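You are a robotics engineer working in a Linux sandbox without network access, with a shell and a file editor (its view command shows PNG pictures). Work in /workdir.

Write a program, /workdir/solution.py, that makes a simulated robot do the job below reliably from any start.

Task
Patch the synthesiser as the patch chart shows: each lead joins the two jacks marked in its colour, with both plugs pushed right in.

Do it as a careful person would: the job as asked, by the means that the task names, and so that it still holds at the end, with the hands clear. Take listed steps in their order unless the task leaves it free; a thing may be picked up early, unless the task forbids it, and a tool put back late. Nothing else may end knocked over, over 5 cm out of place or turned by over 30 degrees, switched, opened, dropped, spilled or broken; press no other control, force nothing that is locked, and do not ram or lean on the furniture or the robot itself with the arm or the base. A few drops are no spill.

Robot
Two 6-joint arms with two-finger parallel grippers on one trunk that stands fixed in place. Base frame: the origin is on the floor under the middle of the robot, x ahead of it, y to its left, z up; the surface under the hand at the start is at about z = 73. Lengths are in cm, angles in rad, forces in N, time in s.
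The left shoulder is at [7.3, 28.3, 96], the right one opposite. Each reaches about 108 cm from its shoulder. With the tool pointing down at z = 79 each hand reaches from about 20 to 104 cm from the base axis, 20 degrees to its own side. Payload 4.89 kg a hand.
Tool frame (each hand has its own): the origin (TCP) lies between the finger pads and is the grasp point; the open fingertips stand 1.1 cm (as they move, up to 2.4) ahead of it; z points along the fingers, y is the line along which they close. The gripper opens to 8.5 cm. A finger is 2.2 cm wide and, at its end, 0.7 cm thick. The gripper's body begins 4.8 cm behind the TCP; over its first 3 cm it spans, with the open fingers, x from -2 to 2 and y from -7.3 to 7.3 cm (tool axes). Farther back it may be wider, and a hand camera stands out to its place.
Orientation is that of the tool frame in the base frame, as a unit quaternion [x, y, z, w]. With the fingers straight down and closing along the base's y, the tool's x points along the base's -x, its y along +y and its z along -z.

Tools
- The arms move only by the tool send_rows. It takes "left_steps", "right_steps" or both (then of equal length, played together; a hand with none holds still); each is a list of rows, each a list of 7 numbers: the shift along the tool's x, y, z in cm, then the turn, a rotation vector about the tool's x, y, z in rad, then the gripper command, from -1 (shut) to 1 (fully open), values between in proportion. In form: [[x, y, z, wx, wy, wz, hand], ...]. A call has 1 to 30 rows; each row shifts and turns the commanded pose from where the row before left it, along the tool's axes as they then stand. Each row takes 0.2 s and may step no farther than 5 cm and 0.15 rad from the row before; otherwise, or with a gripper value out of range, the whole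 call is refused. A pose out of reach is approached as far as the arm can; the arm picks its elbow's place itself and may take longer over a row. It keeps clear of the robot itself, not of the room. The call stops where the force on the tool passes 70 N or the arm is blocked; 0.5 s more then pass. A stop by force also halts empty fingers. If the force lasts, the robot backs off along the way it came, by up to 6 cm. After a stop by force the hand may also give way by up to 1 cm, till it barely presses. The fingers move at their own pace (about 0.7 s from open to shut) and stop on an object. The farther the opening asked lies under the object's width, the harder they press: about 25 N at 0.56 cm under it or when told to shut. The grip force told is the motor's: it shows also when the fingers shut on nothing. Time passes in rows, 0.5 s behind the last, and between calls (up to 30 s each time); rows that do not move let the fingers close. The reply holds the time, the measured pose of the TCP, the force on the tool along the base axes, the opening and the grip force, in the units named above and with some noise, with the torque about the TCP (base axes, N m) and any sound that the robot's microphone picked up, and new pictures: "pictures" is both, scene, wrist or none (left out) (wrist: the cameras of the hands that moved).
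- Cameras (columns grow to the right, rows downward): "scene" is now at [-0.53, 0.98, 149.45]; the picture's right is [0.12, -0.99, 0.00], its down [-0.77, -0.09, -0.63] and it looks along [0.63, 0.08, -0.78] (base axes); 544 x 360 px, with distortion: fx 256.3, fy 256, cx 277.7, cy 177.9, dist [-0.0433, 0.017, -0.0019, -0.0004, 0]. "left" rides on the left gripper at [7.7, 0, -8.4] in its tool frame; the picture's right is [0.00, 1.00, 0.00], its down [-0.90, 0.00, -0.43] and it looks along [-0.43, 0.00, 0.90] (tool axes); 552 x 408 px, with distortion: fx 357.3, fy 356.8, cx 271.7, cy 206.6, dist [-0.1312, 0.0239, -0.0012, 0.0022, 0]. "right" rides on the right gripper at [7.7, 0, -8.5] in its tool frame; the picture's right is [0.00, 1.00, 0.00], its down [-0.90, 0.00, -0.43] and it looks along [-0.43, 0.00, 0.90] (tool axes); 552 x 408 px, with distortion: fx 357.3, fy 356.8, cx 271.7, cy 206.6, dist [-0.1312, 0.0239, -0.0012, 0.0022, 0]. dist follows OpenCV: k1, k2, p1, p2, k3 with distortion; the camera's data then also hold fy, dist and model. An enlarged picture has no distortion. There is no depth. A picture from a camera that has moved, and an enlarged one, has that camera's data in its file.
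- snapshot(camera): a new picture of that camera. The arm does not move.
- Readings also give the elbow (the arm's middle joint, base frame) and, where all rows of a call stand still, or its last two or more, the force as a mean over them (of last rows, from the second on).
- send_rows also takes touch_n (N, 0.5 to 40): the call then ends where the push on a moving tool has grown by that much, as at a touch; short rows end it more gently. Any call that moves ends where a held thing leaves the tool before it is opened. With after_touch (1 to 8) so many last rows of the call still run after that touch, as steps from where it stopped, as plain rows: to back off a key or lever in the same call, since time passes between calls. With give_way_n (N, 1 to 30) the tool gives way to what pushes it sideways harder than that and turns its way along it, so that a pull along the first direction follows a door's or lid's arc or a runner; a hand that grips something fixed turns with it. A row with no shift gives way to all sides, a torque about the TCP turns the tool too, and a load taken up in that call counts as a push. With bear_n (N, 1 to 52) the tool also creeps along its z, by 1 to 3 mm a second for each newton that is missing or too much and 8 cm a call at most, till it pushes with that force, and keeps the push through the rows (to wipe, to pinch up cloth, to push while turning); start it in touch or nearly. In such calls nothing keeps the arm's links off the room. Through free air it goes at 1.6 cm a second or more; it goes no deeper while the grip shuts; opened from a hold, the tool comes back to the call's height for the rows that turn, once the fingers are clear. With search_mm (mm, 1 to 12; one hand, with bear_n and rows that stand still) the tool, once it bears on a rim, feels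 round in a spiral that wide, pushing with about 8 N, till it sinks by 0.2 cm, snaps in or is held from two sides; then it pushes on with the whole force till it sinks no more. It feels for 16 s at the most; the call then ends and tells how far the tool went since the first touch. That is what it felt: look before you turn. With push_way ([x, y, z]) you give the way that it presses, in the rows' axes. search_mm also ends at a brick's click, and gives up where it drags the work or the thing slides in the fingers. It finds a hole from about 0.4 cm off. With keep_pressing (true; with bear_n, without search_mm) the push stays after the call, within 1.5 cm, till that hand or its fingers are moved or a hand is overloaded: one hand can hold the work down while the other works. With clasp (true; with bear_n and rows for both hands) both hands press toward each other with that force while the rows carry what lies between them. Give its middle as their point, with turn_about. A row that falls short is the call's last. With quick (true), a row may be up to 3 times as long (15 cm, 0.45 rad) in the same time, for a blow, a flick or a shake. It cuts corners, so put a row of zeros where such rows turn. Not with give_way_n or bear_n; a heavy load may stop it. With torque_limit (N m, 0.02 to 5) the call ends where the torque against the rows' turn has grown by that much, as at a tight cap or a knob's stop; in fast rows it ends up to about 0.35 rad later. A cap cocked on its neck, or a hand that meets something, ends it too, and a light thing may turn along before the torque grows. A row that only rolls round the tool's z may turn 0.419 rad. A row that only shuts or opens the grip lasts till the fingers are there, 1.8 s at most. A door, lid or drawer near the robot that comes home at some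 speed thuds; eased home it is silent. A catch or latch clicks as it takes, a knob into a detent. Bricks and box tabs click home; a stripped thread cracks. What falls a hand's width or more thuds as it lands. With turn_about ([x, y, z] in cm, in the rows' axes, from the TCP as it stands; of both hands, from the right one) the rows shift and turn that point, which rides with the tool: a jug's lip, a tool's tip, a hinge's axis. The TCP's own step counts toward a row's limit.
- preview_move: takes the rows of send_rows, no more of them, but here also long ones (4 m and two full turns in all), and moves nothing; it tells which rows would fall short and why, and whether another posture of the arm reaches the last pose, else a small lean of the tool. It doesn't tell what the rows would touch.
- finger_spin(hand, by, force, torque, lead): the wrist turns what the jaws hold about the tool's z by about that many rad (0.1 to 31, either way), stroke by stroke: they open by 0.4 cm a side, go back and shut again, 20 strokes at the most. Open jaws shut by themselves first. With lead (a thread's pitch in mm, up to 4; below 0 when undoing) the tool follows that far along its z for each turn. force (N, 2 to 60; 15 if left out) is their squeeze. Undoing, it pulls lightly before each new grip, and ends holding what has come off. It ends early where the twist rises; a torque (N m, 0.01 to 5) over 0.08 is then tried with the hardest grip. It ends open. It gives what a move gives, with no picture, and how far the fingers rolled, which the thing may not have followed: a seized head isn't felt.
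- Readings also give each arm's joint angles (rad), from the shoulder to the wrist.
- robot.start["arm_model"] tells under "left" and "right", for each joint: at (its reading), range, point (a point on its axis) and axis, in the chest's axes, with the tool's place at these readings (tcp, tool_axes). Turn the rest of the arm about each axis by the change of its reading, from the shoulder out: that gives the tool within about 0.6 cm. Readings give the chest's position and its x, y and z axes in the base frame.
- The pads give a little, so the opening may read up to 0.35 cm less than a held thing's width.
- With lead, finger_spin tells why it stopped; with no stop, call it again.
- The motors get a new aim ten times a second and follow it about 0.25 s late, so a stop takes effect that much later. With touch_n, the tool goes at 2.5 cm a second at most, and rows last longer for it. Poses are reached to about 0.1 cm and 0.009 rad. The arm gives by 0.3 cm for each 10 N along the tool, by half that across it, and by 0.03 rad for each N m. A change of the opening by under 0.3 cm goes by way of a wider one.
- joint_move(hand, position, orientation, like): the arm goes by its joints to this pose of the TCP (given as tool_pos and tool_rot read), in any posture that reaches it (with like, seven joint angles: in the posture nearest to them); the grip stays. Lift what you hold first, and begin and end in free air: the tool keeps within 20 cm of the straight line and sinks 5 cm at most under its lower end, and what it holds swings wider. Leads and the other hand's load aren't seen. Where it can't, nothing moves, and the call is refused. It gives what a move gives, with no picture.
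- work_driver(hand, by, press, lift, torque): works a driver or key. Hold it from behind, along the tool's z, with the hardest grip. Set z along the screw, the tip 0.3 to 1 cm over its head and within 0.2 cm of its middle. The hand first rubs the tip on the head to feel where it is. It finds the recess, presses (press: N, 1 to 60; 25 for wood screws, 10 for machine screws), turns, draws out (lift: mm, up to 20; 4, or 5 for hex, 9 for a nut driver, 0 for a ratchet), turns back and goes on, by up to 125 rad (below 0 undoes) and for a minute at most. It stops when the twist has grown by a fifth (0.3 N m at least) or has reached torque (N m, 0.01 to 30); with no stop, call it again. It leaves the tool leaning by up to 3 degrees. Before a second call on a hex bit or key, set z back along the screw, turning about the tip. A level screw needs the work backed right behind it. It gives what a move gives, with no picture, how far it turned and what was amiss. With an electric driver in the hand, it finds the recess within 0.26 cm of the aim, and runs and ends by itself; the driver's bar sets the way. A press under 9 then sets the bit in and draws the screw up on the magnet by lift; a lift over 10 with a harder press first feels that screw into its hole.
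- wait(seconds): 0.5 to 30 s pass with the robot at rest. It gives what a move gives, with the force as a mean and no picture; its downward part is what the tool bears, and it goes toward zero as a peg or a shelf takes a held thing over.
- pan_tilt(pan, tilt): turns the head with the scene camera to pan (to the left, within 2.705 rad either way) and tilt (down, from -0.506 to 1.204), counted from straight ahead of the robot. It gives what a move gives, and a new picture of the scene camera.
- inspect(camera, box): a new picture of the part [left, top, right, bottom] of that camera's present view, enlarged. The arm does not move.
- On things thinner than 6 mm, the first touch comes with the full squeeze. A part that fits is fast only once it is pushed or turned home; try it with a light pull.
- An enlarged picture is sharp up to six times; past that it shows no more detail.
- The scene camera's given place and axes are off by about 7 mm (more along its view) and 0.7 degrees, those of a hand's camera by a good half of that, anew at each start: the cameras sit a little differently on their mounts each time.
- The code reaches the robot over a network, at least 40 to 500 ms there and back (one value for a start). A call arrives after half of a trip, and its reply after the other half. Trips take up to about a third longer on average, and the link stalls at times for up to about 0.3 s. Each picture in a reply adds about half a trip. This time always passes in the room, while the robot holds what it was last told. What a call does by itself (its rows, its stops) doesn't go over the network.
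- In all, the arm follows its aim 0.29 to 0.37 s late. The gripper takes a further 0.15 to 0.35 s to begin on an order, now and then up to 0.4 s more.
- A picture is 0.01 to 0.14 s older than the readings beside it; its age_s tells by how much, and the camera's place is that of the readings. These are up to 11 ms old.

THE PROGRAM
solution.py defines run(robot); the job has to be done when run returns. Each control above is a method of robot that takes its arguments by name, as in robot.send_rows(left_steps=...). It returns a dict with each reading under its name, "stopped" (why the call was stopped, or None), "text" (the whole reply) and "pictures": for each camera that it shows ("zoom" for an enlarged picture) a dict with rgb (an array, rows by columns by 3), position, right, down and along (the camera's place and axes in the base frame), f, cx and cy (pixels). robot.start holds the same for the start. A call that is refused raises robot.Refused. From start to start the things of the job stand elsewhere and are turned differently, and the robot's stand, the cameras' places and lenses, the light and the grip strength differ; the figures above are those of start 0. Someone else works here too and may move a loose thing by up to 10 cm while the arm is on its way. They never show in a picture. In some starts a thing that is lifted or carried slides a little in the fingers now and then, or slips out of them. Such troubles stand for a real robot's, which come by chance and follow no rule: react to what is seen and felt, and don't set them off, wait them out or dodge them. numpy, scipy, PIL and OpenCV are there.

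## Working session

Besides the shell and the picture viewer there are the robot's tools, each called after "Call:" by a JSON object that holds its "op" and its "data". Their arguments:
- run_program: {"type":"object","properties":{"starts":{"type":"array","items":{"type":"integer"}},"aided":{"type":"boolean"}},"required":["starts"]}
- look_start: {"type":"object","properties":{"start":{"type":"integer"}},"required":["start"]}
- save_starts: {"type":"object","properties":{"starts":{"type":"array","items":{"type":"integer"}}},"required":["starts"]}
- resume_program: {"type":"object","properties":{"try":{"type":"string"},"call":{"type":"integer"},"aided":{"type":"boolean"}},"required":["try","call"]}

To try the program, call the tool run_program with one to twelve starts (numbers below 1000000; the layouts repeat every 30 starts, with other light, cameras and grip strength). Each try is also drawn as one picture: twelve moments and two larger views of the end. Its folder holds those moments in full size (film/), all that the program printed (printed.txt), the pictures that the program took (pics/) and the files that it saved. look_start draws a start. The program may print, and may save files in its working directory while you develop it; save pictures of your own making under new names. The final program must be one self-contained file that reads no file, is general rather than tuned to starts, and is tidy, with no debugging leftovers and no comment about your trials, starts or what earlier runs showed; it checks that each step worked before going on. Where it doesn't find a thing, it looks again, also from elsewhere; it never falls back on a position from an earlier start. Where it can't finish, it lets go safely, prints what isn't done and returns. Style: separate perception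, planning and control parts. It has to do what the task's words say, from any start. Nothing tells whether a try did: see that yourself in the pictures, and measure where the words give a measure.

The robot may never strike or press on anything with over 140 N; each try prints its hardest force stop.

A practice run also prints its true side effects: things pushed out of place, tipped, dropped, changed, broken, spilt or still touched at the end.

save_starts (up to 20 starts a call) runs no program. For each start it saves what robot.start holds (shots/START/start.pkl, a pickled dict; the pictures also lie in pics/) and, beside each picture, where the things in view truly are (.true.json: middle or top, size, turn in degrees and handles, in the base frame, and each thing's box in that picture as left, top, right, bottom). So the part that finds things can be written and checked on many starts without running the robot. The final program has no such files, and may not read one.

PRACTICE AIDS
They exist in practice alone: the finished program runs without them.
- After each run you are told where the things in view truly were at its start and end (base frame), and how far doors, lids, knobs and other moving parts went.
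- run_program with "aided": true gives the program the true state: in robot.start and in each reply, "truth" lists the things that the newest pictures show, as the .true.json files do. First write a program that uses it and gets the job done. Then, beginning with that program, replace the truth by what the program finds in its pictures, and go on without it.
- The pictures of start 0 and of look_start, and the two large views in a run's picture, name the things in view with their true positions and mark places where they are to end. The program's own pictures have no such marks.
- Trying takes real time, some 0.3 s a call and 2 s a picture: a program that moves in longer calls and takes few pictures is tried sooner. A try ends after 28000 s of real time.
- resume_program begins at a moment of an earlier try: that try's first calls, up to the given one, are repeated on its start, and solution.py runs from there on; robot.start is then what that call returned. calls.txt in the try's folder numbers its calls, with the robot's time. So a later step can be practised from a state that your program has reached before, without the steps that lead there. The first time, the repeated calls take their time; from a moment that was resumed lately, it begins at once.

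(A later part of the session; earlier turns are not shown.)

```bash
cd /workdir && cat src/p_job.py
```

```text
# ======================================================================================
# Control: the job
# ======================================================================================

TRAVEL_Z = 103.0                     # above the standing leads
MOST_TROUBLES = 8                    # for each lead, in each round


class Bench:
    """Finds the synthesiser, the chart and the leads, and keeps track of them."""

    def __init__(self, robot, arms, eyes):
        self.robot, self.arms, self.eyes = robot, arms, eyes
        self.synth = self.chart = self.panel_print = None
        self.side_of = {}

    def survey(self):
        """Find the synthesiser, set the hands' cameras right by its jacks and read the chart."""
        scene = self._search_from_head()
        self.eyes.white["scene"] = table_colour(scene, self.synth)
        patch = self._read_from_head()
        sightings = []
        for pose_of, reach in ((overview_pose, 4.0), (front_pose, 1.5), (end_pose, 1.0)):
            self.arms.move({hand: pose_of(self.synth, hand) for hand in HANDS})
            for hand in HANDS:
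                view = self.eyes.look(hand)
                if pose_of is overview_pose:
                    self.eyes.white[hand] = table_colour(view, self.synth)
                    self._note_sides(hand, self.eyes.corrected(hand, view))
                jacks = find_jacks(view, self.synth, reach)
                if len(jacks) < 5:
                    raise Trouble(f"the {hand} camera does not see the jacks")
                sightings.append((hand, view, jacks))
            self.synth, errors, miss = adjust(sightings, self.synth)
            if miss > 0.5:
                raise Trouble("the views of the jacks do not agree")
            self.eyes.mount_error.update(errors)
        fronts = [self.eyes.corrected(hand, view) for hand, view, _ in sightings[2:4]]
        self.panel_print = PanelPrint(fronts, self.synth)
        for view in fronts:
            if patch is None:
                self.chart = find_chart(view, self.synth)
                patch = read_chart(view, self.chart)
        if patch is None:
            raise Trouble("the chart cannot be read")
        return patch

    def _search_from_head(self):
        self.arms.move({hand: raised(self.arms.pose(hand), TRAVEL_Z) for hand in HANDS},
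                       {hand: aside_pose(hand) for hand in HANDS})
        for pan in (None, 0.0, 0.4, -0.4):
            if pan is not None:
                self.eyes.turn_head(pan, 0.85)
            view = self.eyes.look("scene")
            synth = find_case(view)
            if synth is not None:
                self.synth = synth
                return view
        raise Trouble("the synthesiser is not in sight")

    def _read_from_head(self):
        self.chart = find_chart(self.eyes.look("scene"), self.synth)
        view = self.eyes.look_closely("scene", self.chart.at(CHART_SCALE * JACK_PLACES), 10.0)
        self.chart = find_chart(view, self.synth)
        return read_chart(view, self.chart)

    def _note_sides(self, hand, view):
        area = self.synth.at(grid(18.0, 20.0, 0.2, -CASE_HEIGHT) + [-SIDE[hand] * 18.0, 0.0, 0.0])
        for colour, likeness in view.likeness.items():
            plan = np.multiply(*view.resample(likeness, area))
            self.side_of.setdefault(colour, {})[hand] = cv2.morphologyEx(plan, cv2.MORPH_TOPHAT, np.ones((9, 9))).sum()

    def track(self, view):
        """Bring the synthesiser's place up to date; tells how far it has moved."""
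        found = self.panel_print.find(view, self.synth, 2.0)
        if found is None:
            found = self.panel_print.search(view, self.synth)
        if found is None:
            raise Lost("the synthesiser is not where it was")
        moved = np.abs(found.at(JACK_PLACES) - self.synth.at(JACK_PLACES)).max()
        self.synth = found
        return moved

    def find_again(self):
        """Search for the synthesiser afresh; the hands have to be empty."""
        z = self.synth.origin[2]
        self._search_from_head()
        self.synth = Synth(*self.synth.origin[:2], self.synth.heading, z)

    def stand_by(self):
        self.arms.move({hand: raised(self.arms.pose(hand), TRAVEL_Z - 4.0) for hand in HANDS},
                       {hand: overview_pose(self.synth, hand) for hand in HANDS})

    def views_of_table(self, colour):
        """Views in which a lead may lie, the likeliest first, each with the middle of what it shows."""
        hands = sorted(HANDS, key=lambda hand: -self.side_of[colour][hand])
        self.stand_by()
        for out, back in ((21.0, -13.0), (25.0, 5.0), (14.0, -24.0), (40.0, -10.0)):
            for hand in hands:
                if (out, back) != (21.0, -13.0):
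                    self.arms.move({hand: overview_pose(self.synth, hand, out, back),
                                    OTHER[hand]: overview_pose(self.synth, OTHER[hand], 28.0)})
                view = self.eyes.look(hand)
                if (out, back) == (21.0, -13.0):
                    self.track(view)
                yield view, np.r_[on_side(self.synth, hand, out, back + 15.0, 0.0)[:2], TABLE_Z + BARREL_RADIUS]


class Job:
    """Patches one lead after the other, choosing each step by what the hands hold."""

    def __init__(self, robot):
        self.arms = Arms(robot)
        self.eyes = Eyes(robot, self.arms)
        self.bench = Bench(robot, self.arms, self.eyes)
        self.in_hand = {}                # hand: its plug, in the tool's frame
        self.seated = {}                 # jack: colour of the plug in it
        self.drawn_out = set()           # colours of leads that have been off the table
        self.failed_grasps = []
        self.spot = None                 # where loose plugs hang to be taken

    @property
    def synth(self):
        return self.bench.synth

    # ---- one lead

    def patch_lead(self, colour, ends):
        """Join the jacks of ends, (hand, jack) in turn; tells whether that worked."""
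        troubles = 0
        while any(jack not in self.seated for _, jack in ends):
            try:
                self.next_step(colour, ends)
            except Trouble as trouble:
                print(f"{colour} lead: {trouble}")
                troubles += 1
                self.recover(trouble)
                if troubles >= MOST_TROUBLES:
                    self.put_down()
                    return False
        return True

    def next_step(self, colour, ends):
        holders = [hand for hand in HANDS if self.arms.holds(hand)]
        ready = [hand for hand in holders if self.arms.holds_barrel(hand) and is_upright(self.in_hand[hand])]
        done = [(hand, jack) for hand, jack in ends if jack in self.seated]
        waiting = [(hand, jack) for hand, jack in ends if jack not in self.seated]
        if all(hand in ready for hand, _ in waiting):
            self.plug_in(colour, *waiting[0])
        elif done:
            self.pull_out(colour, *done[0])
        elif not holders:
            self.pick_up(colour)
        elif len(holders) == 1:
            self.take_loose_plug(colour, OTHER[holders[0]])
        else:
            self.let_hang(next(hand for hand in HANDS if hand not in ready))

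    # ---- from the table

    def pick_up(self, colour):
        grasp, overview = self.choose_grasp(colour)
        hand = grasp.hand
        self.failed_grasps.append(grasp)
        self.arms.opening[hand] = grasp.opening
        if grasp.lifter:
            self.arms.opening[grasp.lifter] = 2.4
        other = waiting_pose(self.synth, OTHER[hand]) if grasp.lifter else overview_pose(self.synth, OTHER[hand])
        self.arms.move({hand: raised(backed(grasp.pose, 14.0), TRAVEL_Z), OTHER[hand]: other},
                       {hand: backed(grasp.pose, 14.0)}, {hand: backed(grasp.pose, 5.0)})
        view = self.eyes.look_closely(hand, [grasp.plug.middle], 4.0)
        plug = resting_plug(view, colour, grasp.plug)
        if plug is None:
            raise Trouble("the plug is no longer where it was seen")
        self.failed_grasps.pop()
        grasps = self.grasps_of(colour, view, plug, hand, grasp.lifter, grasp.lift)
        grasps = [new for new in grasps if Rotation.from_matrix(new.pose.axes.T @ grasp.pose.axes).magnitude() < 0.3]
        self.failed_grasps.append(grasp)
        if not grasps:
            raise Trouble("there is no room around the plug")
        grasp = min(grasps, key=lambda new: new.cost)
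        self.arms.opening[hand] = grasp.opening
        self.arms.move({hand: backed(grasp.pose, 3.0)}, {hand: grasp.pose.shifted(1.3 * UP)}, speed=8.0)
        self.arms.move({hand: grasp.pose.shifted(0.03 * UP)}, speed=1.3, touch=4.0)
        self.arms.set_opening(hand, SHUT)
        if not self.arms.holds_barrel(hand):
            self.arms.set_opening(hand, grasp.opening)
            raise Trouble("the fingers missed the plug")
        self.in_hand[hand] = plug.seen_from(self.arms.pose(hand))
        if grasp.lifter:
            self.draw_out(grasp)
        else:
            self.arms.move({hand: backed(grasp.pose, 4.0)}, {hand: backed(grasp.pose, 4.0).shifted(6.0 * UP)}, speed=10.0)
        self.failed_grasps.clear()
        self.drawn_out.add(colour)
        self.spot = hanging_spot(self.synth, hand)

    def grasps_of(self, colour, view, plug, hand, lifter, lift):
        others = view.coloured(but=colour)
        surroundings = Surroundings(self.synth, self.bench.chart, bool(self.seated), lifter, lift)
        return plan_grasps(plug, hand, surroundings, lambda points: view.resample(others, points)[0].mean(),
                           self.failed_grasps, lifter, lift)

    def choose_grasp(self, colour):
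        for view, middle in self.bench.views_of_table(colour):
            plugs = lying_plugs(view, colour, middle, (36.0, 32.0), self.bench.chart)
            entries = [] if colour in self.drawn_out or not plugs else entries_under(view, colour, self.synth)
            grasps = [grasp for plug in plugs for role in plan_roles(self.synth, plug, entries)
                      for grasp in self.grasps_of(colour, view, plug, *role)]
            if grasps:
                return min(grasps, key=lambda grasp: grasp.cost), view
        raise Trouble("no plug of it is in sight with room around it")

    def draw_out(self, grasp):
        """Raise the end of the synthesiser, draw the lead out from under it and set it down."""
        lifter = grasp.lifter
        self.arms.move({grasp.hand: backed(grasp.pose, 0.4)})
        self.arms.move({lifter: raised(cheek_pose(self.synth, lifter), TRAVEL_Z - 6.0)},
                       {lifter: cheek_pose(self.synth, lifter).shifted(7.0 * UP)})
        self.bench.track(self.eyes.look(lifter))
        grip = cheek_pose(self.synth, lifter)
        self.arms.move({lifter: grip.shifted(0.9 * UP)}, speed=10.0)
        self.arms.move({lifter: grip.shifted(-0.15 * UP)}, speed=1.0, touch=4.0)
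        self.arms.set_opening(lifter, SHUT)
        try:
            if abs(self.arms.gap(lifter) - 2 * (CASE_HALF[0] - CHEEK_MIDDLE)) > 0.25:
                raise Trouble("the fingers missed the cheek of the synthesiser")
            arc = [{lifter: cheek_pose(self.synth, lifter, share * grasp.lift)} for share in (0.5, 1.0)]
            self.arms.move(*arc, speed=2.5)
            if self.arms.move({grasp.hand: drawing_pose(self.synth, grasp)}, speed=2.5, touch=6.0):
                raise Trouble("the lead is caught")
        finally:
            if self.arms.holds(lifter):
                self.arms.move({lifter: cheek_pose(self.synth, lifter, 0.5 * grasp.lift)},
                               {lifter: cheek_pose(self.synth, lifter, 0.6)}, speed=2.5)
                self.arms.move({lifter: grip.shifted(-0.2 * UP)}, speed=1.0)
            self.arms.set_opening(lifter, 2.4)
            self.arms.move({lifter: grip.shifted(8.0 * UP)}, {lifter: waiting_pose(self.synth, lifter)})

    # ---- from hand to hand

    def take_loose_plug(self, colour, hand):
        """Hang the lead from the other hand and take its lower plug upright."""
        holder = OTHER[hand]
        hanging = hanging_pose(self.synth, holder, self.in_hand[holder], self.spot)
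        if np.linalg.norm(hanging.origin - self.arms.pose(holder).origin) > 2.0:
            self.arms.move({holder: hanging}, speed=20.0, eased=True)
        self.arms.opening[hand] = 6.0
        first = facing(standing(self.spot, -BARREL_LENGTH / 2), inward(self.synth, hand, 18.0), 11.0, 4.0)
        self.arms.move({hand: first}, rest=0.6)
        plug = hanging_plug(self.eyes.look(hand), colour, self.spot, 10.0)
        if plug is None:
            raise Trouble("the hanging plug is not in sight")
        aslant, plug = self.watch_till_still(colour, hand, plug)
        heading = inward(self.synth, hand, 45.0)
        self.arms.move({hand: facing(standing(plug.middle, -BARREL_LENGTH / 2), heading, 6.0)})
        ahead, seen = self.watch_till_still(colour, hand, plug, once=True)
        middle = crossing_point(aslant.camera.origin, plug.middle, ahead.camera.origin, seen.middle)
        plug, agreement = fit_plug([aslant, ahead], colour, Plug(middle + seen.shoulder - seen.middle, seen.axis),
                                   1.0, 0.5)
        if agreement < 0.9 or angle_between(plug.axis, -UP) > 50:
            raise Trouble("the views of the hanging plug do not agree")
        self.arms.move({hand: facing(plug, heading, 3.0)}, {hand: facing(plug, heading, 0.0)}, speed=8.0)
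        self.arms.set_opening(hand, SHUT)
        if not self.arms.holds_barrel(hand):
            self.arms.set_opening(hand, 6.0)
            self.arms.move({hand: facing(plug, heading, 8.0)})
            raise Trouble("the fingers missed the hanging plug")
        self.in_hand[hand] = plug.seen_from(self.arms.pose(hand))

    def watch_till_still(self, colour, hand, plug, once=False):
        """A close view of a hanging plug that has stopped swinging, and the plug as it shows it."""
        for _ in range(6):
            view = self.eyes.look_closely(hand, [plug.middle], 4.0)
            seen = hanging_plug(view, colour, plug.middle, 2.5)
            if seen is None:
                raise Trouble("the hanging plug is out of sight")
            seen, _ = fit_plug([view], colour, seen, 1.0, 0.3)
            swing = np.linalg.norm(view.pixel(seen.middle) - view.pixel(plug.middle)) / view.pixels_per_cm(seen.middle)
            plug = seen
            if once or swing < 0.2:
                break
            self.arms.wait(1.2)
        return view, plug

    def let_hang(self, hand):
        """While the other hand holds the lead up, let go of a plug that is not held upright."""
        holder, heading = OTHER[hand], inward(self.synth, hand, 45.0)
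        axes = tool_axes(heading, 30.0)
        outward = -SIDE[hand] * self.synth.axes[:, 0]
        plugs = {side: self.in_hand[side].carried_by(self.arms.pose(side)).middle for side in HANDS}
        passing = plugs[holder] + 14.0 * outward + np.clip(plugs[hand][2] - plugs[holder][2], -14.0, 14.0) * UP
        release = Frame.placing(self.in_hand[hand].middle, self.spot + 9.0 * UP - 5.0 * level(axes[:, 2]), axes)
        self.arms.move({hand: Frame.placing(self.in_hand[hand].middle, passing, axes)},
                       {hand: release, holder: hanging_pose(self.synth, holder, self.in_hand[holder], self.spot)},
                       speed=14.0)
        self.arms.set_opening(hand, 6.0)
        self.arms.move({hand: release.shifted(-7.0 * level(axes[:, 2]))})

    # ---- into the jacks

    def plug_in(self, colour, hand, jack):
        watcher, heading = OTHER[hand], inward(self.synth, hand, 10.0)

        def over(point, height):
            return holding(self.in_hand[hand], standing(point, PIN_LENGTH + height), heading)

        def staged():
            return {hand: backed(over(self.synth.jack(jack), 2.0), 7.5), watcher: watching_pose(self.synth, watcher, jack)}

        self.arms.move(*route(self.synth, {side: self.arms.pose(side) for side in HANDS}, staged()), speed=18.0)
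        if self.bench.track(self.eyes.look(hand)) > 0.8:
            self.arms.move(staged())
        for nudge in ((0.0, 0.0), (0.0, 0.0), (0.0, 0.15), (0.0, -0.15)):
            self.arms.move({hand: over(self.synth.jack(jack), 2.0)}, speed=10.0)
            hole = self.measure(colour, hand, jack) + self.synth.axes @ [*nudge, 0.0]
            self.arms.move({hand: over(hole, 0.9)}, speed=5.0)
            self.arms.move({hand: over(hole, 0.3)}, speed=3.0)
            self.arms.move({hand: over(hole, -0.5)}, speed=1.0, touch=5.0)
            if self.plug_of(hand).tip[2] < hole[2] - 0.3:
                break
            print(f"{colour} lead: the pin met the rim of {jack}")
        else:
            raise Trouble(f"the pin does not enter {jack}")
        self.push_home(colour, hand, hole, heading)
        self.seated[jack] = colour
        self.leave_plug(hand)

    def plug_of(self, hand):
        return self.in_hand[hand].carried_by(self.arms.pose(hand))

    def measure(self, colour, hand, jack):
        """See from two sides how a hand holds its plug over a jack; gives the jack's middle."""
        plug, pose = self.plug_of(hand), self.arms.pose(hand)
        own = self.eyes.look_closely(hand, [self.synth.jack(jack), plug.along(-PLUG_LENGTH)], 1.0)
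        side = self.eyes.look_closely(OTHER[hand], [plug.tip, plug.along(-PLUG_LENGTH)], 1.5)
        plug, agreement = fit_plug([own, side], colour, plug, 1.0, 0.3, holder=pose)
        self.in_hand[hand] = plug.seen_from(pose) if agreement > 0.8 else Plug(np.zeros(3), -PIN_WAY)
        if not is_upright(self.in_hand[hand]):
            self.arms.move({hand: backed(pose, 8.0)})
            raise Trouble("the plug has slid in the fingers")
        hole = find_hole(own, self.synth, JACKS[jack])
        return self.synth.jack(jack) if hole is None else hole

    def push_home(self, colour, hand, hole, heading):
        """Push a plug whose pin is in the jack till it is seen to sit on the panel."""
        for _ in range(3):
            plug, pose = self.plug_of(hand), self.arms.pose(hand)
            room = min(pose.at(FINGER_CORNERS)[:, 2].min(), plug.shoulder[2]) - hole[2]
            self.arms.move({hand: pose.shifted(-(room + 0.33) * UP)}, speed=1.5, rest=0.6)
            view = self.eyes.look_closely(hand, [hole, hole + PLUG_LENGTH * UP], 1.0)
            plug, agreement = fit_plug([view], colour, standing(hole), [0.05, 0.05, 1.0], 0.03, self.arms.pose(hand))
            if agreement > 0.8 and plug.shoulder[2] < hole[2] + 0.12:
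                return
            print(f"{colour} lead: the plug is not right in yet")
            self.arms.set_opening(hand, 1.7)
            self.arms.move({hand: holding(UPRIGHT, standing(hole, plug.shoulder[2] - hole[2]), heading)}, speed=3.0)
            self.arms.set_opening(hand, SHUT)
            self.in_hand[hand] = plug.seen_from(self.arms.pose(hand))
        raise Trouble("the plug does not go right in")

    def leave_plug(self, hand):
        self.arms.set_opening(hand, 1.7)
        pose = self.arms.pose(hand)
        clear = pose.shifted(1.8 * UP - 4.0 * level(pose.axes[:, 2]))
        self.arms.move({hand: clear}, {hand: backed(clear, 8.0)}, speed=10.0)

    def pull_out(self, colour, hand, jack):
        raise Trouble("not yet")

    def recover(self, trouble):
        self.arms.wait(0.5)
        for hand in HANDS:
            if self.arms.opening[hand] == SHUT and not self.arms.holds(hand):
                self.arms.set_opening(hand, 2.4)

    def put_down(self):
        pass

    def run(self):
        patch = self.bench.survey()
        for colour, ends in plan_order(patch):
            if not self.patch_lead(colour, ends):
                return


def run(robot):
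    Job(robot).run()
```

```bash
cd /workdir && cat src/g_plan.py src/m_arms.py
```

```text
# ======================================================================================
# Planning
# ======================================================================================

# A plug is held upright with the tool leaning by 45 degrees; these are in the tool's frame.
FORWARD, PIN_WAY = unit([-1.0, 0.0, 1.0]), unit([1.0, 0.0, 1.0])
FINGER_CORNERS = np.array([[-FINGER_HALF_WIDTH, 0.0, FINGER_REACH], [FINGER_HALF_WIDTH, 0.0, FINGER_REACH]])
UPRIGHT = Plug(FINGER_CORNERS[0] - 1.15 * FORWARD + 2.15 * PIN_WAY, PIN_WAY)

NEAR_LIFT, FAR_LIFT = 3.2, 8.0       # how high the end by the lead, or else the other end, is raised


def plan_order(patch):
    """The leads in turn, each as its colour and its (hand, jack) pairs in turn. A hand comes from
    the front, so jacks of the back row go before the front ones near them."""
    def ends(colour):
        pairs = zip(HANDS, sorted(patch[colour], key=JACKS.get))
        return sorted(pairs, key=lambda pair: -JACKS[pair[1]][1])

    def cost(colours):
        places = [np.array(JACKS[jack]) for colour in colours for _, jack in ends(colour)]
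        blocking = sum(max(6.0 - abs(later[0] - earlier[0]), 0.0)
                       for earlier, later in itertools.combinations(places, 2) if earlier[1] < later[1])
        return round(blocking, 3), [abs(places[i][0] - places[i + 1][0]) for i in range(0, len(places), 2)]

    return [(colour, ends(colour)) for colour in min(itertools.permutations(patch), key=cost)]


def inward(synth, hand, degrees):
    """The heading that is turned so far from the panel's toward the other hand's side."""
    return synth.heading - SIDE[hand] * degrees


def on_side(synth, hand, out, back, up):
    """A point so far out from the panel's middle on a hand's side."""
    return synth.at([-SIDE[hand] * out, back, up])


def backed(pose, distance):
    """The pose drawn back along the fingers."""
    return pose.shifted(-distance * pose.axes[:, 2])


def raised(pose, z):
    return pose.shifted(max(z - pose.origin[2], 0.0) * UP)


def holding(in_hand, plug, heading):
    """The tool's pose that has a plug, held in this way, at the given place."""
    axes = tool_axes(heading, 45.0)
    return Frame.placing(in_hand.shoulder, plug.shoulder, turn_onto(axes @ in_hand.axis, plug.axis) @ axes)


def standing(point, height=0.0):
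    """A plug upright over a point, with its shoulder so high."""
    return Plug(point + height * UP, -UP)


def is_upright(in_hand):
    """Whether a plug held in this way can be pushed home, firmly and with the fingers clear."""
    proud = np.min((in_hand.shoulder - FINGER_CORNERS) @ in_hand.axis)
    depth = (FINGER_CORNERS[0] - in_hand.along(-1.8)) @ FORWARD
    return angle_between(in_hand.axis, PIN_WAY) < 18 and -0.4 < proud < 1.7 and 0.35 < depth < 2.2


def overview_pose(synth, hand, out=21.0, back=-13.0):
    """High over a hand's own end of the synthesiser, seeing the leads there."""
    return Frame.placing(CAMERA_PLACE, on_side(synth, hand, out, back, 37.0), tool_axes(synth.heading, -8.0))


def aside_pose(hand):
    """Out of the head camera's way."""
    return Frame([52.0, SIDE[hand] * 46.0, 112.0], tool_axes(0.0, 0.0))


def front_pose(synth, hand):
    """Looking at the panel from the front."""
    return Frame.placing(UPRIGHT.tip, on_side(synth, hand, 10.0, -9.0, 14.0), tool_axes(inward(synth, hand, 15.0), 35.0))


def end_pose(synth, hand):
    """Looking at the panel from a hand's own end."""
    return Frame.placing(UPRIGHT.tip, on_side(synth, hand, 15.0, -5.0, 9.0), tool_axes(inward(synth, hand, 65.0), 35.0))


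def waiting_pose(synth, hand):
    """Over and outside a hand's cheek, leaving the front to the other hand."""
    return Frame(on_side(synth, hand, 25.0, 5.0, 22.0), tool_axes(synth.heading, 0.0))


def route(synth, starts, goals):
    """Stages that take both hands to their goals, in front of the standing leads and over them."""
    if max(np.linalg.norm(goals[hand].origin - starts[hand].origin) for hand in HANDS) < 6.0:
        return [goals]
    between = {}
    for hand in HANDS:
        u, v, z = synth.local(goals[hand].origin)
        between[hand] = Frame(synth.at([u, min(v, -12.0), max(z, 14.0)]), goals[hand].axes)
    return [between, goals]


def watching_pose(synth, hand, jack):
    """Seeing from the side what the other hand holds over a jack, within the lead's reach."""
    point = synth.jack(jack) + synth.axes @ [-SIDE[hand] * 11.0, -4.5, 15.0]
    return Frame.placing(UPRIGHT.tip, point, tool_axes(inward(synth, hand, 68.0), 35.0))


def hanging_spot(synth, hand):
    """Where loose plugs are taken: over the table beside this hand's end of the synthesiser."""
    return on_side(synth, hand, 24.0, -4.0, 12.0)


def hanging_pose(synth, hand, in_hand, spot):
    """The pose in which a hand holds one plug so that the other hangs at the spot."""
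    axes = tool_axes(inward(synth, hand, 45.0), 30.0)
    way_out = -axes @ in_hand.axis
    half = np.radians(angle_between(way_out, -UP)) / 2
    drop = CABLE_LENGTH + PLUG_LENGTH - BARREL_LENGTH / 2 - 2 * CABLE_BEND * (1 - np.cos(half))
    sleeve_end = spot + drop * UP - 2 * CABLE_BEND * np.sin(half) * level(way_out)
    return Frame.placing(in_hand.along(-PLUG_LENGTH), sleeve_end, axes)


def facing(plug, heading, back, up=0.0):
    """The pose that takes a plug upright, drawn back from it and raised."""
    pose = holding(UPRIGHT, plug, heading)
    return pose.shifted(up * UP - back * pose.axes @ FORWARD)


def cheek_pose(synth, hand, lift=0.0):
    """Gripping the cheek on a hand's side, with that end raised and the other on the table."""
    grip = Frame(on_side(synth, hand, CHEEK_MIDDLE, 3.5, FINGER_REACH), tool_axes(synth.heading, 0.0))
    hinge = on_side(synth, hand, -CASE_HALF[0], 0.0, -CASE_HEIGHT)
    tilt = turned(SIDE[hand] * synth.axes[:, 1], np.degrees(lift / (CASE_HALF[0] + CHEEK_MIDDLE)))
    return Frame(hinge + tilt @ (grip.origin - hinge), tilt @ grip.axes)


def hand_balls(pose, opening):
    """Middles and radii of balls that make up a hand, from the fingertips to the wrist."""
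    pad = opening / 2
    finger = [(0.7, pad + 0.35, 2.0, 0.45), (-0.7, pad + 0.35, 2.0, 0.45), (0.55, pad + 0.55, 0.4, 0.75),
              (-0.55, pad + 0.55, 0.4, 0.75), (0.0, pad + 1.0, -1.9, 1.35), (0.0, pad + 2.1, -4.2, 1.9),
              (0.0, 4.4, -6.6, 2.1)]
    balls = np.array([(x, side * y, z, radius) for x, y, z, radius in finger for side in (-1, 1)]
                     + [(0.0, 0.0, z, 4.2) for z in (-9.5, -13.0, -17.0)]
                     + [(0.0, 0.0, -24.0, 6.0), (*CAMERA_PLACE, 2.9)])
    return pose.at(balls[:, :3]), balls[:, 3]


class Surroundings:
    """What a hand that goes down to the table has to keep clear of."""

    def __init__(self, synth, chart, patched, lifter=None, lift=0.0):
        top = CHEEK_RISE + min(lift, NEAR_LIFT)
        self.boxes = [(synth, [*-CASE_HALF, -CASE_HEIGHT], [*CASE_HALF, top]),
                      (synth, [-12.0, 3.7, 0.0], [13.6, 5.5, top + 1.2]), (chart, *CHART_SHEET)]
        if patched:
            self.boxes.append((synth, [-13.5, -5.5, 0.0], [13.5, 2.0, 13.0]))
        self.balls = None
        if lifter:
            pose = cheek_pose(synth, lifter)
            middles, radii = hand_balls(pose, 2.4)
            self.balls = np.vstack([middles, pose.at([10.0, 0.0, -24.0])]), np.r_[radii, 6.0] + 3.0

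    def clearance(self, pose, opening):
        middles, radii = hand_balls(pose, opening)
        gaps = [middles[-1, 2] - radii[-1] - TABLE_Z]
        for frame, low, high in self.boxes:
            local = frame.local(middles)
            gaps.append(np.min(np.linalg.norm(local - np.clip(local, low, high), axis=1) - radii))
        if self.balls:
            distances = np.linalg.norm(middles[:, None] - self.balls[0], axis=-1)
            gaps.append(np.min(distances - radii[:, None] - self.balls[1]))
        return min(gaps)


@dataclasses.dataclass
class Grasp:
    """A way to pick up a lying plug; the lifter, if any, then raises its end of the synthesiser."""
    hand: str
    plug: Plug
    pose: Frame
    opening: float
    lifter: str
    lift: float
    cost: float


def lying_grasp_pose(plug, heading, lean, offset):
    """The pose with the pads around the barrel and their lowest corner on what it lies on."""
    x = 0.85 * FINGER_HALF_WIDTH * lean / 45.0
    slope = np.radians(abs(lean))
    z = FINGER_REACH - (BARREL_RADIUS - (FINGER_HALF_WIDTH - abs(x)) * np.sin(slope)) / np.cos(slope)
    return Frame.placing([x, 0.0, z], plug.middle + offset * plug.axis, tool_axes(heading, lean))


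def plan_grasps(plug, hand, surroundings, clutter, failures, lifter=None, lift=0.0):
    """Ways for a hand to pick up a plug without touching other things. Clutter tells how much of
    some points on the table other leads or cloth cover; failures are grasps that did not work."""
    grasps = []
    along = np.degrees(np.arctan2(plug.axis[1], plug.axis[0]))
    headings = [heading for heading in (along - 180, along, along + 180) if abs(heading) < 110]
    for heading, lean, offset, opening in itertools.product(headings, (0, 15, 25, 35, -15, -30), (0.0, 0.6, -0.6),
                                                            (2.4, 1.7)):
        pose = lying_grasp_pose(plug, heading, lean, offset)
        clearance = surroundings.clearance(pose, opening)
        if clearance < 0.15:
            continue
        swept = Frame(plug.middle + offset * plug.axis, turned(UP, heading)).at(grid(1.3, opening / 2 + 0.9, 0.1))
        repeats = sum(1.0 / (1.0 + np.linalg.norm(pose.at(CAMERA_PLACE) - failed.pose.at(CAMERA_PLACE)))
                      for failed in failures)
        reach = np.linalg.norm(backed(pose, 24.0).origin[:2] - [7.0, SIDE[hand] * 30.0])
        cost = (8.0 * clutter(swept) - min(clearance, 1.5) + 0.012 * abs(lean) + 0.3 * abs(offset) - 0.2 * opening
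                + 0.08 * max(reach - 65.0, 0.0, 32.0 - reach) + 0.25 * lift + 2.0 * repeats)
        grasps.append(Grasp(hand, plug, pose, opening, lifter, lift, cost))
    return grasps


def plan_roles(synth, plug, entries):
    """Who may pick up a plug, and who then raises the synthesiser how high, given the points where
    the lead goes under it: (picker, lifter, lift)."""
    outward = np.mean(entries, 0)[0] if len(entries) else synth.local(plug.middle)[0]
    own = "right" if outward > 0 else "left"
    if not len(entries):
        return [(own, None, 0.0)]
    roles = [(OTHER[own], own, NEAR_LIFT)] if synth.local(plug.middle)[1] < 0 else []
    if np.abs(entries[:, 0]).max() < CASE_HALF[0] - 3.0:
        roles.append((own, OTHER[own], FAR_LIFT))
    return roles


def drawing_pose(synth, grasp):
    """Where the picker has drawn the whole lead out from under the raised synthesiser."""
    u, v, _ = synth.local(grasp.plug.middle)
    return Frame(synth.at([0.35 * u, np.copysign(15.0, v), 35.0]), grasp.pose.axes)


# ======================================================================================
# Control: arms and cameras
# ======================================================================================

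ROW_SECONDS, MOST_ROWS = 0.2, 30
SHUT = 0.0


def shares_of_way(count, eased):
    shares = np.linspace(0.0, 1.0, count + 1)
    return shares * shares * (3 - 2 * shares) if eased else shares


def rows_between(start, goal, shares):
    """Steps, in the tool's own axes, along the straight way from one pose to another."""
    spin = Rotation.from_matrix(start.axes.T @ goal.axes).as_rotvec()
    return [[*((goal.origin - start.origin) * (after - before) @ start.axes
               @ Rotation.from_rotvec(spin * before).as_matrix()), *(spin * (after - before))]
            for before, after in zip(shares, shares[1:])]


class Arms:
    """Moves the hands and keeps their newest readings."""

    def __init__(self, robot):
        self.robot, self.readings = robot, dict(robot.start)
        self.opening = {hand: SHUT if self.readings[f"{hand}_gripper_force"] > 5 else min(self.gap(hand), WIDEST_GAP)
                        for hand in HANDS}

    def pose(self, hand):
        return Frame(self.readings[f"{hand}_tool_pos"],
                     Rotation.from_quat(self.readings[f"{hand}_tool_rot"]).as_matrix())

    def gap(self, hand):
        return self.readings[f"{hand}_finger_gap"]

    def force(self, hand):
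        return np.array(self.readings[f"{hand}_force"])

    def holds(self, hand):
        return self.opening[hand] == SHUT and self.gap(hand) > 0.2

    def holds_barrel(self, hand):
        return self.holds(hand) and abs(self.gap(hand) - 2 * BARREL_RADIUS) < 0.2

    def wait(self, seconds):
        self.readings.update(self.robot.wait(seconds=seconds))

    def set_opening(self, hand, opening):
        self.opening[hand] = opening
        self._send({hand: [[0.0] * 6]})

    def move(self, *stages, speed=22.0, eased=False, rest=0.0, touch=None):
        """Pass through the stages, each a pose for one hand or both. With touch (N) the move ends
        at a push that large, and tells whether it did; any other stop is a trouble."""
        poses = {hand: self.pose(hand) for stage in stages for hand in stage}
        rows = {hand: [] for hand in poses}
        for stage in stages:
            goals = {**poses, **stage}
            seconds = max(max(np.linalg.norm(goals[hand].origin - pose.origin) / speed,
                              Rotation.from_matrix(pose.axes.T @ goals[hand].axes).magnitude() / 0.7)
                          for hand, pose in poses.items())
            shares = shares_of_way(int(seconds * (1.5 if eased else 1.0) / ROW_SECONDS) + 1, eased)
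            for hand, pose in poses.items():
                rows[hand] += rows_between(pose, goals[hand], shares)
            poses = goals
        still = [[0.0] * 6] * round(rest / ROW_SECONDS)
        stopped = self._send({hand: steps + still for hand, steps in rows.items()}, touch)
        if stopped and touch and "as much as was asked" in stopped:
            return True
        if stopped:
            raise Trouble(f"the move stopped: {stopped}")
        for hand, goal in poses.items():
            if np.linalg.norm(self.pose(hand).origin - goal.origin) > 2.0:
                raise Trouble(f"the {hand} hand fell short of its goal")
        return False

    def _send(self, rows, touch=None):
        for first in range(0, max(map(len, rows.values())), MOST_ROWS):
            orders = {f"{hand}_steps": [[*map(float, step), float(2 * self.opening[hand] / WIDEST_GAP - 1)]
                                        for step in steps[first:first + MOST_ROWS]] for hand, steps in rows.items()}
            reply = self.robot.send_rows(**orders, **({"touch_n": touch} if touch else {}))
            self.readings.update(reply)
            if reply["stopped"]:
                return reply["stopped"]
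        return None


class Eyes:
    """Takes pictures and corrects them by what is known of each camera."""

    def __init__(self, robot, arms):
        self.robot, self.arms = robot, arms
        self.mount_error = {camera: np.zeros(6) for camera in (*HANDS, "scene")}
        self.white = {camera: np.full(3, 150.0) for camera in (*HANDS, "scene")}
        self.sample = {camera: (robot.start["pictures"][camera], arms.pose(camera) if camera in HANDS else None)
                       for camera in (*HANDS, "scene")}

    def _view(self, camera, picture):
        return View(picture, self.mount_error[camera], self.white[camera])

    def corrected(self, camera, view):
        return self._view(camera, view.picture)

    def turn_head(self, pan, tilt):
        self.sample["scene"] = self.robot.pan_tilt(pan=pan, tilt=tilt)["pictures"]["scene"], None

    def look(self, camera):
        return self._view(camera, self.robot.snapshot(camera=camera)["pictures"][camera])

    def look_closely(self, camera, points, margin=0.0):
        """An enlarged picture of the points, with a margin in cm."""
        picture, pose_then = self.sample[camera]
        view, points = self._view(camera, picture), np.asarray(points, float)
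        if pose_then is not None:
            points = pose_then.at(self.arms.pose(camera).local(points))
        box = view.box_around(points, margin * view.pixels_per_cm(points.mean(0)))
        return self._view(camera, self.robot.inspect(camera=camera, box=box)["pictures"]["zoom"])
```

```bash
cd /workdir && cat src/b_view.py src/c_synth.py
```

```text
# ======================================================================================
# Perception: pictures
# ======================================================================================

# Range of hue (degrees) and saturation of each colour, once the table is made grey.
COLOURS = {"red": (-10, 8, 0.62), "yellow": (44, 68, 0.66), "green": (115, 150, 0.46),
           "blue": (211, 234, 0.56), "purple": (256, 285, 0.46)}


class View:
    """A picture with its camera. The mount error is a shift and a turn in the camera's axes;
    white is the table's colour as this camera shows it."""

    def __init__(self, picture, mount_error=np.zeros(6), white=np.full(3, 150.0)):
        self.picture, self.white = picture, white
        self.rgb = picture.get("rgb")
        u, _, vt = np.linalg.svd(np.column_stack([picture["right"], picture["down"], picture["along"]]))
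        given = Frame(picture["position"], u @ vt)
        self.camera = Frame(given.at(mount_error[:3]),
                            given.axes @ Rotation.from_rotvec(mount_error[3:]).as_matrix())
        self.focal = np.array([picture["f"], picture.get("fy", picture["f"])], float)
        self.centre = np.array([picture["cx"], picture["cy"]], float)
        self.distortion = np.array(picture.get("dist", np.zeros(5)), float)
        self.size = np.array(self.rgb.shape[1::-1])

    def _distort(self, flat):
        k1, k2, p1, p2, k3 = self.distortion
        x, y = flat[..., 0], flat[..., 1]
        r2 = np.minimum(x * x + y * y, 2.0)
        radial = 1 + r2 * (k1 + r2 * (k2 + r2 * k3))
        return np.stack([x * radial + 2 * p1 * x * y + p2 * (r2 + 2 * x * x),
                         y * radial + p1 * (r2 + 2 * y * y) + 2 * p2 * x * y], -1)

    def pixel(self, points):
        local = self.camera.local(points)
        return self._distort(local[..., :2] / np.maximum(local[..., 2:], 1e-3)) * self.focal + self.centre

    def ray(self, pixels):
        """Rays through pixels, scaled to unit depth."""
        seen = (np.asarray(pixels, float) - self.centre) / self.focal
        flat = seen.copy()
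        for _ in range(12):
            flat += seen - self._distort(flat)
        return np.concatenate([flat, np.ones_like(flat[..., :1])], -1) @ self.camera.axes.T

    def on_level(self, pixels, z):
        rays = self.ray(pixels)
        return self.camera.origin + rays * (z - self.camera.origin[2]) / rays[..., 2:]

    def shows(self, pixels, margin=1.0):
        return np.all((pixels >= margin) & (pixels <= self.size - 1 - margin), -1)

    def pixels_per_cm(self, point):
        return self.focal[0] / self.camera.local(point)[2]

    def box_around(self, points, margin=0.0, smallest=90):
        """The part of the picture that holds these points, for an enlarged picture."""
        pixels = self.pixel(points).reshape(-1, 2)
        half = np.maximum(np.ptp(pixels, axis=0) / 2 + margin, smallest / 2 * self.size / self.size[0])
        half = np.minimum(half, self.size / 2)
        middle = np.clip((pixels.min(0) + pixels.max(0)) / 2, half, self.size - half)
        return [int(round(edge)) for edge in (*(middle - half), *(middle + half))]

    def brightness(self):
        return np.log(self.rgb.astype(np.float32).mean(2) + 12.0)

    def likeness(self):
        """For each lead's colour, how much of each pixel has it, from 0 to 1."""
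        hue, saturation, value = cv2.split(cv2.cvtColor((self.rgb / self.white).astype(np.float32), cv2.COLOR_RGB2HSV))
        saturation *= value / (value + 0.08)
        maps = {}
        for colour, (lowest, highest, full) in COLOURS.items():
            outside = np.abs((hue - (lowest + highest) / 2 + 180) % 360 - 180) - (highest - lowest) / 2
            maps[colour] = np.clip(1 - outside / 6, 0, 1) * np.clip(saturation / full, 0, 1)
        return maps

    def coloured(self, but=None):
        """How much of each pixel has the colour of any lead, but for one."""
        return np.max([likeness for colour, likeness in self.likeness.items() if colour != but], 0)

    def resample(self, image, points):
        """The image's values at these points in space, and whether each is in the picture."""
        pixels = self.pixel(points).astype(np.float32)
        return sample(image, pixels), self.shows(pixels)


def sample(image, pixels):
    pixels = np.clip(pixels, -1e4, 1e4).astype(np.float32)
    return cv2.remap(image, pixels[..., 0], pixels[..., 1], cv2.INTER_LINEAR, borderMode=cv2.BORDER_REPLICATE)


def shifted(image, shift):
    """The image's values so many columns and rows farther on."""
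    return cv2.warpAffine(image, np.float32([[1, 0, -shift[0]], [0, 1, -shift[1]]]), image.shape[::-1])


def blur(image, sigma):
    return cv2.GaussianBlur(image, (0, 0), sigma)


def grid(half_width, half_depth, step, z=0.0):
    """Points of a level rectangle: columns run along the first axis, rows along the second."""
    columns, rows = (np.arange(-round(half / step), round(half / step) + 1) * step
                     for half in (half_width, half_depth))
    u, v = np.meshgrid(columns, rows)
    return np.stack([u, v, np.full_like(u, z)], -1)


def peak(scores):
    """Column, row (between the samples) and height of the highest score."""
    row, column = np.unravel_index(np.argmax(scores), scores.shape)

    def refined(line, i):
        if not 0 < i < len(line) - 1:
            return float(i)
        return i + 0.5 * (line[i - 1] - line[i + 1]) / min(line[i - 1] + line[i + 1] - 2 * line[i], -1e-9)

    return np.array([refined(scores[row], column), refined(scores[:, column], row)]), scores[row, column]


# ======================================================================================
# Perception: the synthesiser
# ======================================================================================

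def find_case(view):
    """Rough place of the synthesiser in a view from the head: a pale panel with dark knobs
    between two dark cheeks, over a dark front. None if there is no such thing."""
    step = 0.4
    shape = grid(19.5, 12.5, step)
    u, v = np.abs(shape[..., 0]), shape[..., 1]
    model = np.zeros(u.shape, np.float32)
    model[(u < CASE_HALF[0]) & (v < CASE_HALF[1]) & (v > -CASE_HALF[1] - 3.0)] = -0.8
    model[(u < PANEL_HALF[0]) & (v < -PANEL_HALF[1]) & (v > -PANEL_HALF[1] - 3.0)] = -1.2
    model[(u < PANEL_HALF[0]) & (np.abs(v) < PANEL_HALF[1])] = 0.1
    for knob in KNOB_PLACES:
        model[np.hypot(shape[..., 0] - knob[0], (v - knob[1] - 0.6) / 1.4) < 0.9] = -1.5
    model, brightness, best = blur(model, 0.8), view.brightness(), (0.6, None)
    area = grid(60.0, 50.0, step)
    for heading in np.arange(-45.0, 45.1, 2.5):
        trial = Synth(65.0, 0.0, heading)
        plan, _ = view.resample(brightness, trial.at(area))
        place, score = peak(cv2.matchTemplate(plan, model, cv2.TM_CCOEFF_NORMED))
        if score > best[0]:
            best = score, trial.nudged(*(area[0, 0, :2] - shape[0, 0, :2] + place * step), 0.0)
    return best[1]


def table_colour(view, synth):
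    """The colour of the grey table around the synthesiser."""
    area = grid(26.0, 14.0, 0.5, -CASE_HEIGHT)
    colours, shown = view.resample(view.rgb, synth.at(area))
    colours = colours[shown & np.any(np.abs(area[..., :2]) > CASE_HALF + 3.5, -1)].astype(float)
    pale = colours.min(1) >= 0.7 * np.percentile(colours.min(1), 90)
    return np.median(colours[pale], 0)


def jack_likeness(view, synth, points, step):
    """How much each point of a grid on the panel looks like a jack: a dark hole in a grey ring."""
    radius = np.linalg.norm(grid(0.8, 0.8, step)[..., :2], axis=-1)
    model = blur(np.where(radius < 0.2, -1.0, np.where(radius < 0.52, -0.45, 0.0)).astype(np.float32), 0.06 / step)
    plan, shown = view.resample(view.rgb.astype(np.float32).mean(2), synth.at(points))
    border = len(model) // 2
    scores = cv2.matchTemplate(cv2.copyMakeBorder(plan, *[border] * 4, cv2.BORDER_REPLICATE), model,
                               cv2.TM_CCOEFF_NORMED)
    return scores * cv2.erode(shown.astype(np.uint8), np.ones(model.shape, np.uint8))


def find_hole(view, synth, place):
    """The middle of a free jack near this place on the panel; None if none is seen."""
    step, inner = 0.03, slice(28, -28)
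    patch = grid(1.3, 1.3, step) + [*place, 0.0]
    where, score = peak(jack_likeness(view, synth, patch, step)[inner, inner])
    return synth.at(patch[inner, inner][0, 0] + [*(where * step), 0.0]) if score > 0.8 else None


def find_jacks(view, synth, reach):
    """The jacks' pixels in a view, by their number, when the panel is within reach of its guess."""
    step = 0.08
    area = grid(14.0 + reach, 5.5 + reach, step)
    likeness = np.maximum(jack_likeness(view, synth, area, step), 0) ** 3
    slack = cv2.dilate(likeness, np.ones((5, 5), np.uint8))
    shifts, best = grid(reach, reach, step)[..., :2], (-1.0, None)
    for degrees in np.arange(-3.0, 3.1, 0.75):
        places = (JACK_PLACES @ turned(UP, degrees).T)[:, :2]
        total = sum(sample(slack, (place + shifts - area[0, 0, :2]) / step) for place in places)
        where, score = peak(blur(total, 1.5))
        if score > best[0]:
            best = score, places + shifts[0, 0] + where * step
    holes = [find_hole(view, synth, place) for place in best[1]]
    return {number: view.pixel(hole) for number, hole in enumerate(holes) if hole is not None}


def adjust(sightings, synth):
    """The panel's place and each camera's mount error, from (camera, view, jack pixels)."""
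    cameras = sorted({camera for camera, _, _ in sightings})
    spread = np.concatenate([np.repeat([0.8, 0.015] if camera == "scene" else [0.4, 0.008], 3) for camera in cameras])

    def unpack(x):
        return Synth(*x[:4]), dict(zip(cameras, x[4:].reshape(-1, 6)))

    def misses(x):
        panel, errors = unpack(x)
        pixel_misses = [View(view.picture, errors[camera]).pixel(panel.at(JACK_PLACES[list(jacks)]))
                        - list(jacks.values()) for camera, view, jacks in sightings]
        return np.r_[np.concatenate(pixel_misses).ravel() / 0.15, x[4:] / spread, (x[3] - synth.origin[2]) / 0.3]

    start = np.r_[synth.origin[:2], synth.heading, synth.origin[2], np.zeros(len(spread))]
    fit = least_squares(misses, start, loss="soft_l1", f_scale=2.0, x_scale="jac")
    return (*unpack(fit.x), 0.15 * np.median(np.abs(fit.fun[:-len(spread) - 1])))




class PanelPrint:
    """What is printed on the panel, learnt from views of it, to find the panel again by."""

    STEP, HALF = 0.1, (15.5, 7.0)

    def __init__(self, views, synth):
        area = grid(*self.HALF, self.STEP)
        plans = [self._ink(view, synth, area) for view in views]
        seen = sum(clear for _, clear in plans)
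        self.known = ((seen > 0) & (area[..., 1] < KNOB_PLACES[0, 1] - 1.5)).astype(np.float32)
        self.ink = sum(ink for ink, _ in plans) / np.maximum(seen, 1) * self.known

    @staticmethod
    def _ink(view, synth, area):
        """The print as seen from above, and where neither a lead nor a finger hides it."""
        plan, shown = view.resample(view.brightness(), synth.at(area))
        coloured, _ = view.resample(view.coloured(), synth.at(area))
        paper = cv2.morphologyEx(plan, cv2.MORPH_CLOSE, np.ones((13, 13), np.uint8))
        clear = shown & (coloured < 0.3) & (paper > np.log(0.6 * view.white.mean()))
        clear = cv2.erode(clear.astype(np.float32), np.ones((7, 7), np.uint8))
        ink = np.clip(paper - plan, 0.0, 0.7) * clear
        return (blur(ink, 1.0) - blur(ink, 6.0)) * clear, clear

    def _match(self, view, synth, reach):
        ink, clear = self._ink(view, synth, grid(self.HALF[0] + reach, self.HALF[1] + reach, self.STEP))
        shared, ours, theirs = (cv2.matchTemplate(image, model, cv2.TM_CCORR) for image, model in
                                ((ink, self.ink), (clear, self.ink ** 2), (ink ** 2, self.known)))
        enough = ours > 0.12 * np.sum(self.ink ** 2)
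        place, score = peak(enough * shared / np.sqrt(np.maximum(ours * theirs, 1e-6)))
        return score, synth.nudged(*(place * self.STEP - reach), 0.0)

    def search(self, view, synth):
        """The panel in a view, when it may have been moved by a hand's width; None if it isn't."""
        score, synth = max((self._match(view, synth.nudged(0, 0, degrees), 12.0) for degrees in range(-30, 31, 2)),
                           key=lambda match: match[0])
        return self.find(view, synth, 1.0) if score > 0.5 else None

    def find(self, view, synth, reach):
        """The panel in a view, within reach of its guess and a few degrees; None if it isn't."""
        score, synth = max((self._match(view, synth.nudged(0, 0, degrees), reach) for degrees in range(-4, 5)),
                           key=lambda match: match[0])
        if score < 0.5:
            return None
        area = grid(*self.HALF, self.STEP)
        ink, clear = self._ink(view, synth, area)
        weight = clear * self.known
        gain = np.sum(ink * self.ink) / np.sum(weight * self.ink ** 2)

        def misses(x):
            back = ((area - [x[0], x[1], 0.0]) @ turned(UP, x[2]) - area[0, 0])[..., :2] / self.STEP
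            model = map_coordinates(self.ink, back[weight > 0].T[::-1], output=float, order=1, mode="nearest")
            return gain * model - ink[weight > 0]

        return synth.nudged(*least_squares(misses, np.zeros(3), loss="soft_l1", f_scale=0.05, max_nfev=12).x)


# ======================================================================================
# Perception: the chart
# ======================================================================================

def find_chart(view, synth):
    """The frame of the chart's diagram: where the layout of the jacks covers the most discs."""
    step = 0.3
    area = grid(55.0, 30.0, step, CHART_HEIGHT - CASE_HEIGHT) + [0.0, 40.0, 0.0]
    scale, coloured = view.pixels_per_cm(synth.at(area.mean((0, 1)))), view.coloured()
    discs = np.clip(blur(coloured, 0.5 * scale) - blur(coloured, 1.5 * scale), 0.0, 0.4)
    slope = turned([1, 0, 0], CHART_SLOPE)
    marks = CHART_SCALE * JACK_PLACES @ slope.T
    plans = {z: np.multiply(*view.resample(discs, synth.at(area + z * UP))) for z in set(marks[:, 2])}
    best = -1.0, None
    for degrees in np.arange(-24.0, 24.1, 2.0):
        total = sum(shifted(plans[z], shift[:2] / step) for shift, z in zip(marks @ turned(UP, degrees).T, marks[:, 2]))
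        place, score = peak(blur(total, 1.0))
        if score > best[0]:
            best = score, Frame(synth.at(area[0, 0] + [*(place * step), 0.0]), synth.axes @ turned(UP, degrees) @ slope)
    return best[1]


def read_chart(view, chart):
    """The two jacks of each colour; None unless the whole diagram is seen and makes sense."""
    patch = {}
    for name, place in zip(JACKS, CHART_SCALE * JACK_PLACES):
        paper, shown = view.resample(view.brightness(), chart.at(place + grid(1.8, 1.8, 0.2)))
        if not shown.all() or np.median(paper) < np.log(0.55 * view.white.mean()):
            return None
        for colour, likeness in view.likeness.items():
            if view.resample(likeness, chart.at(place + grid(0.4, 0.4, 0.2)))[0].mean() > 0.55:
                patch.setdefault(colour, []).append(name)
    return patch if patch and all(len(names) == 2 for names in patch.values()) else None
```

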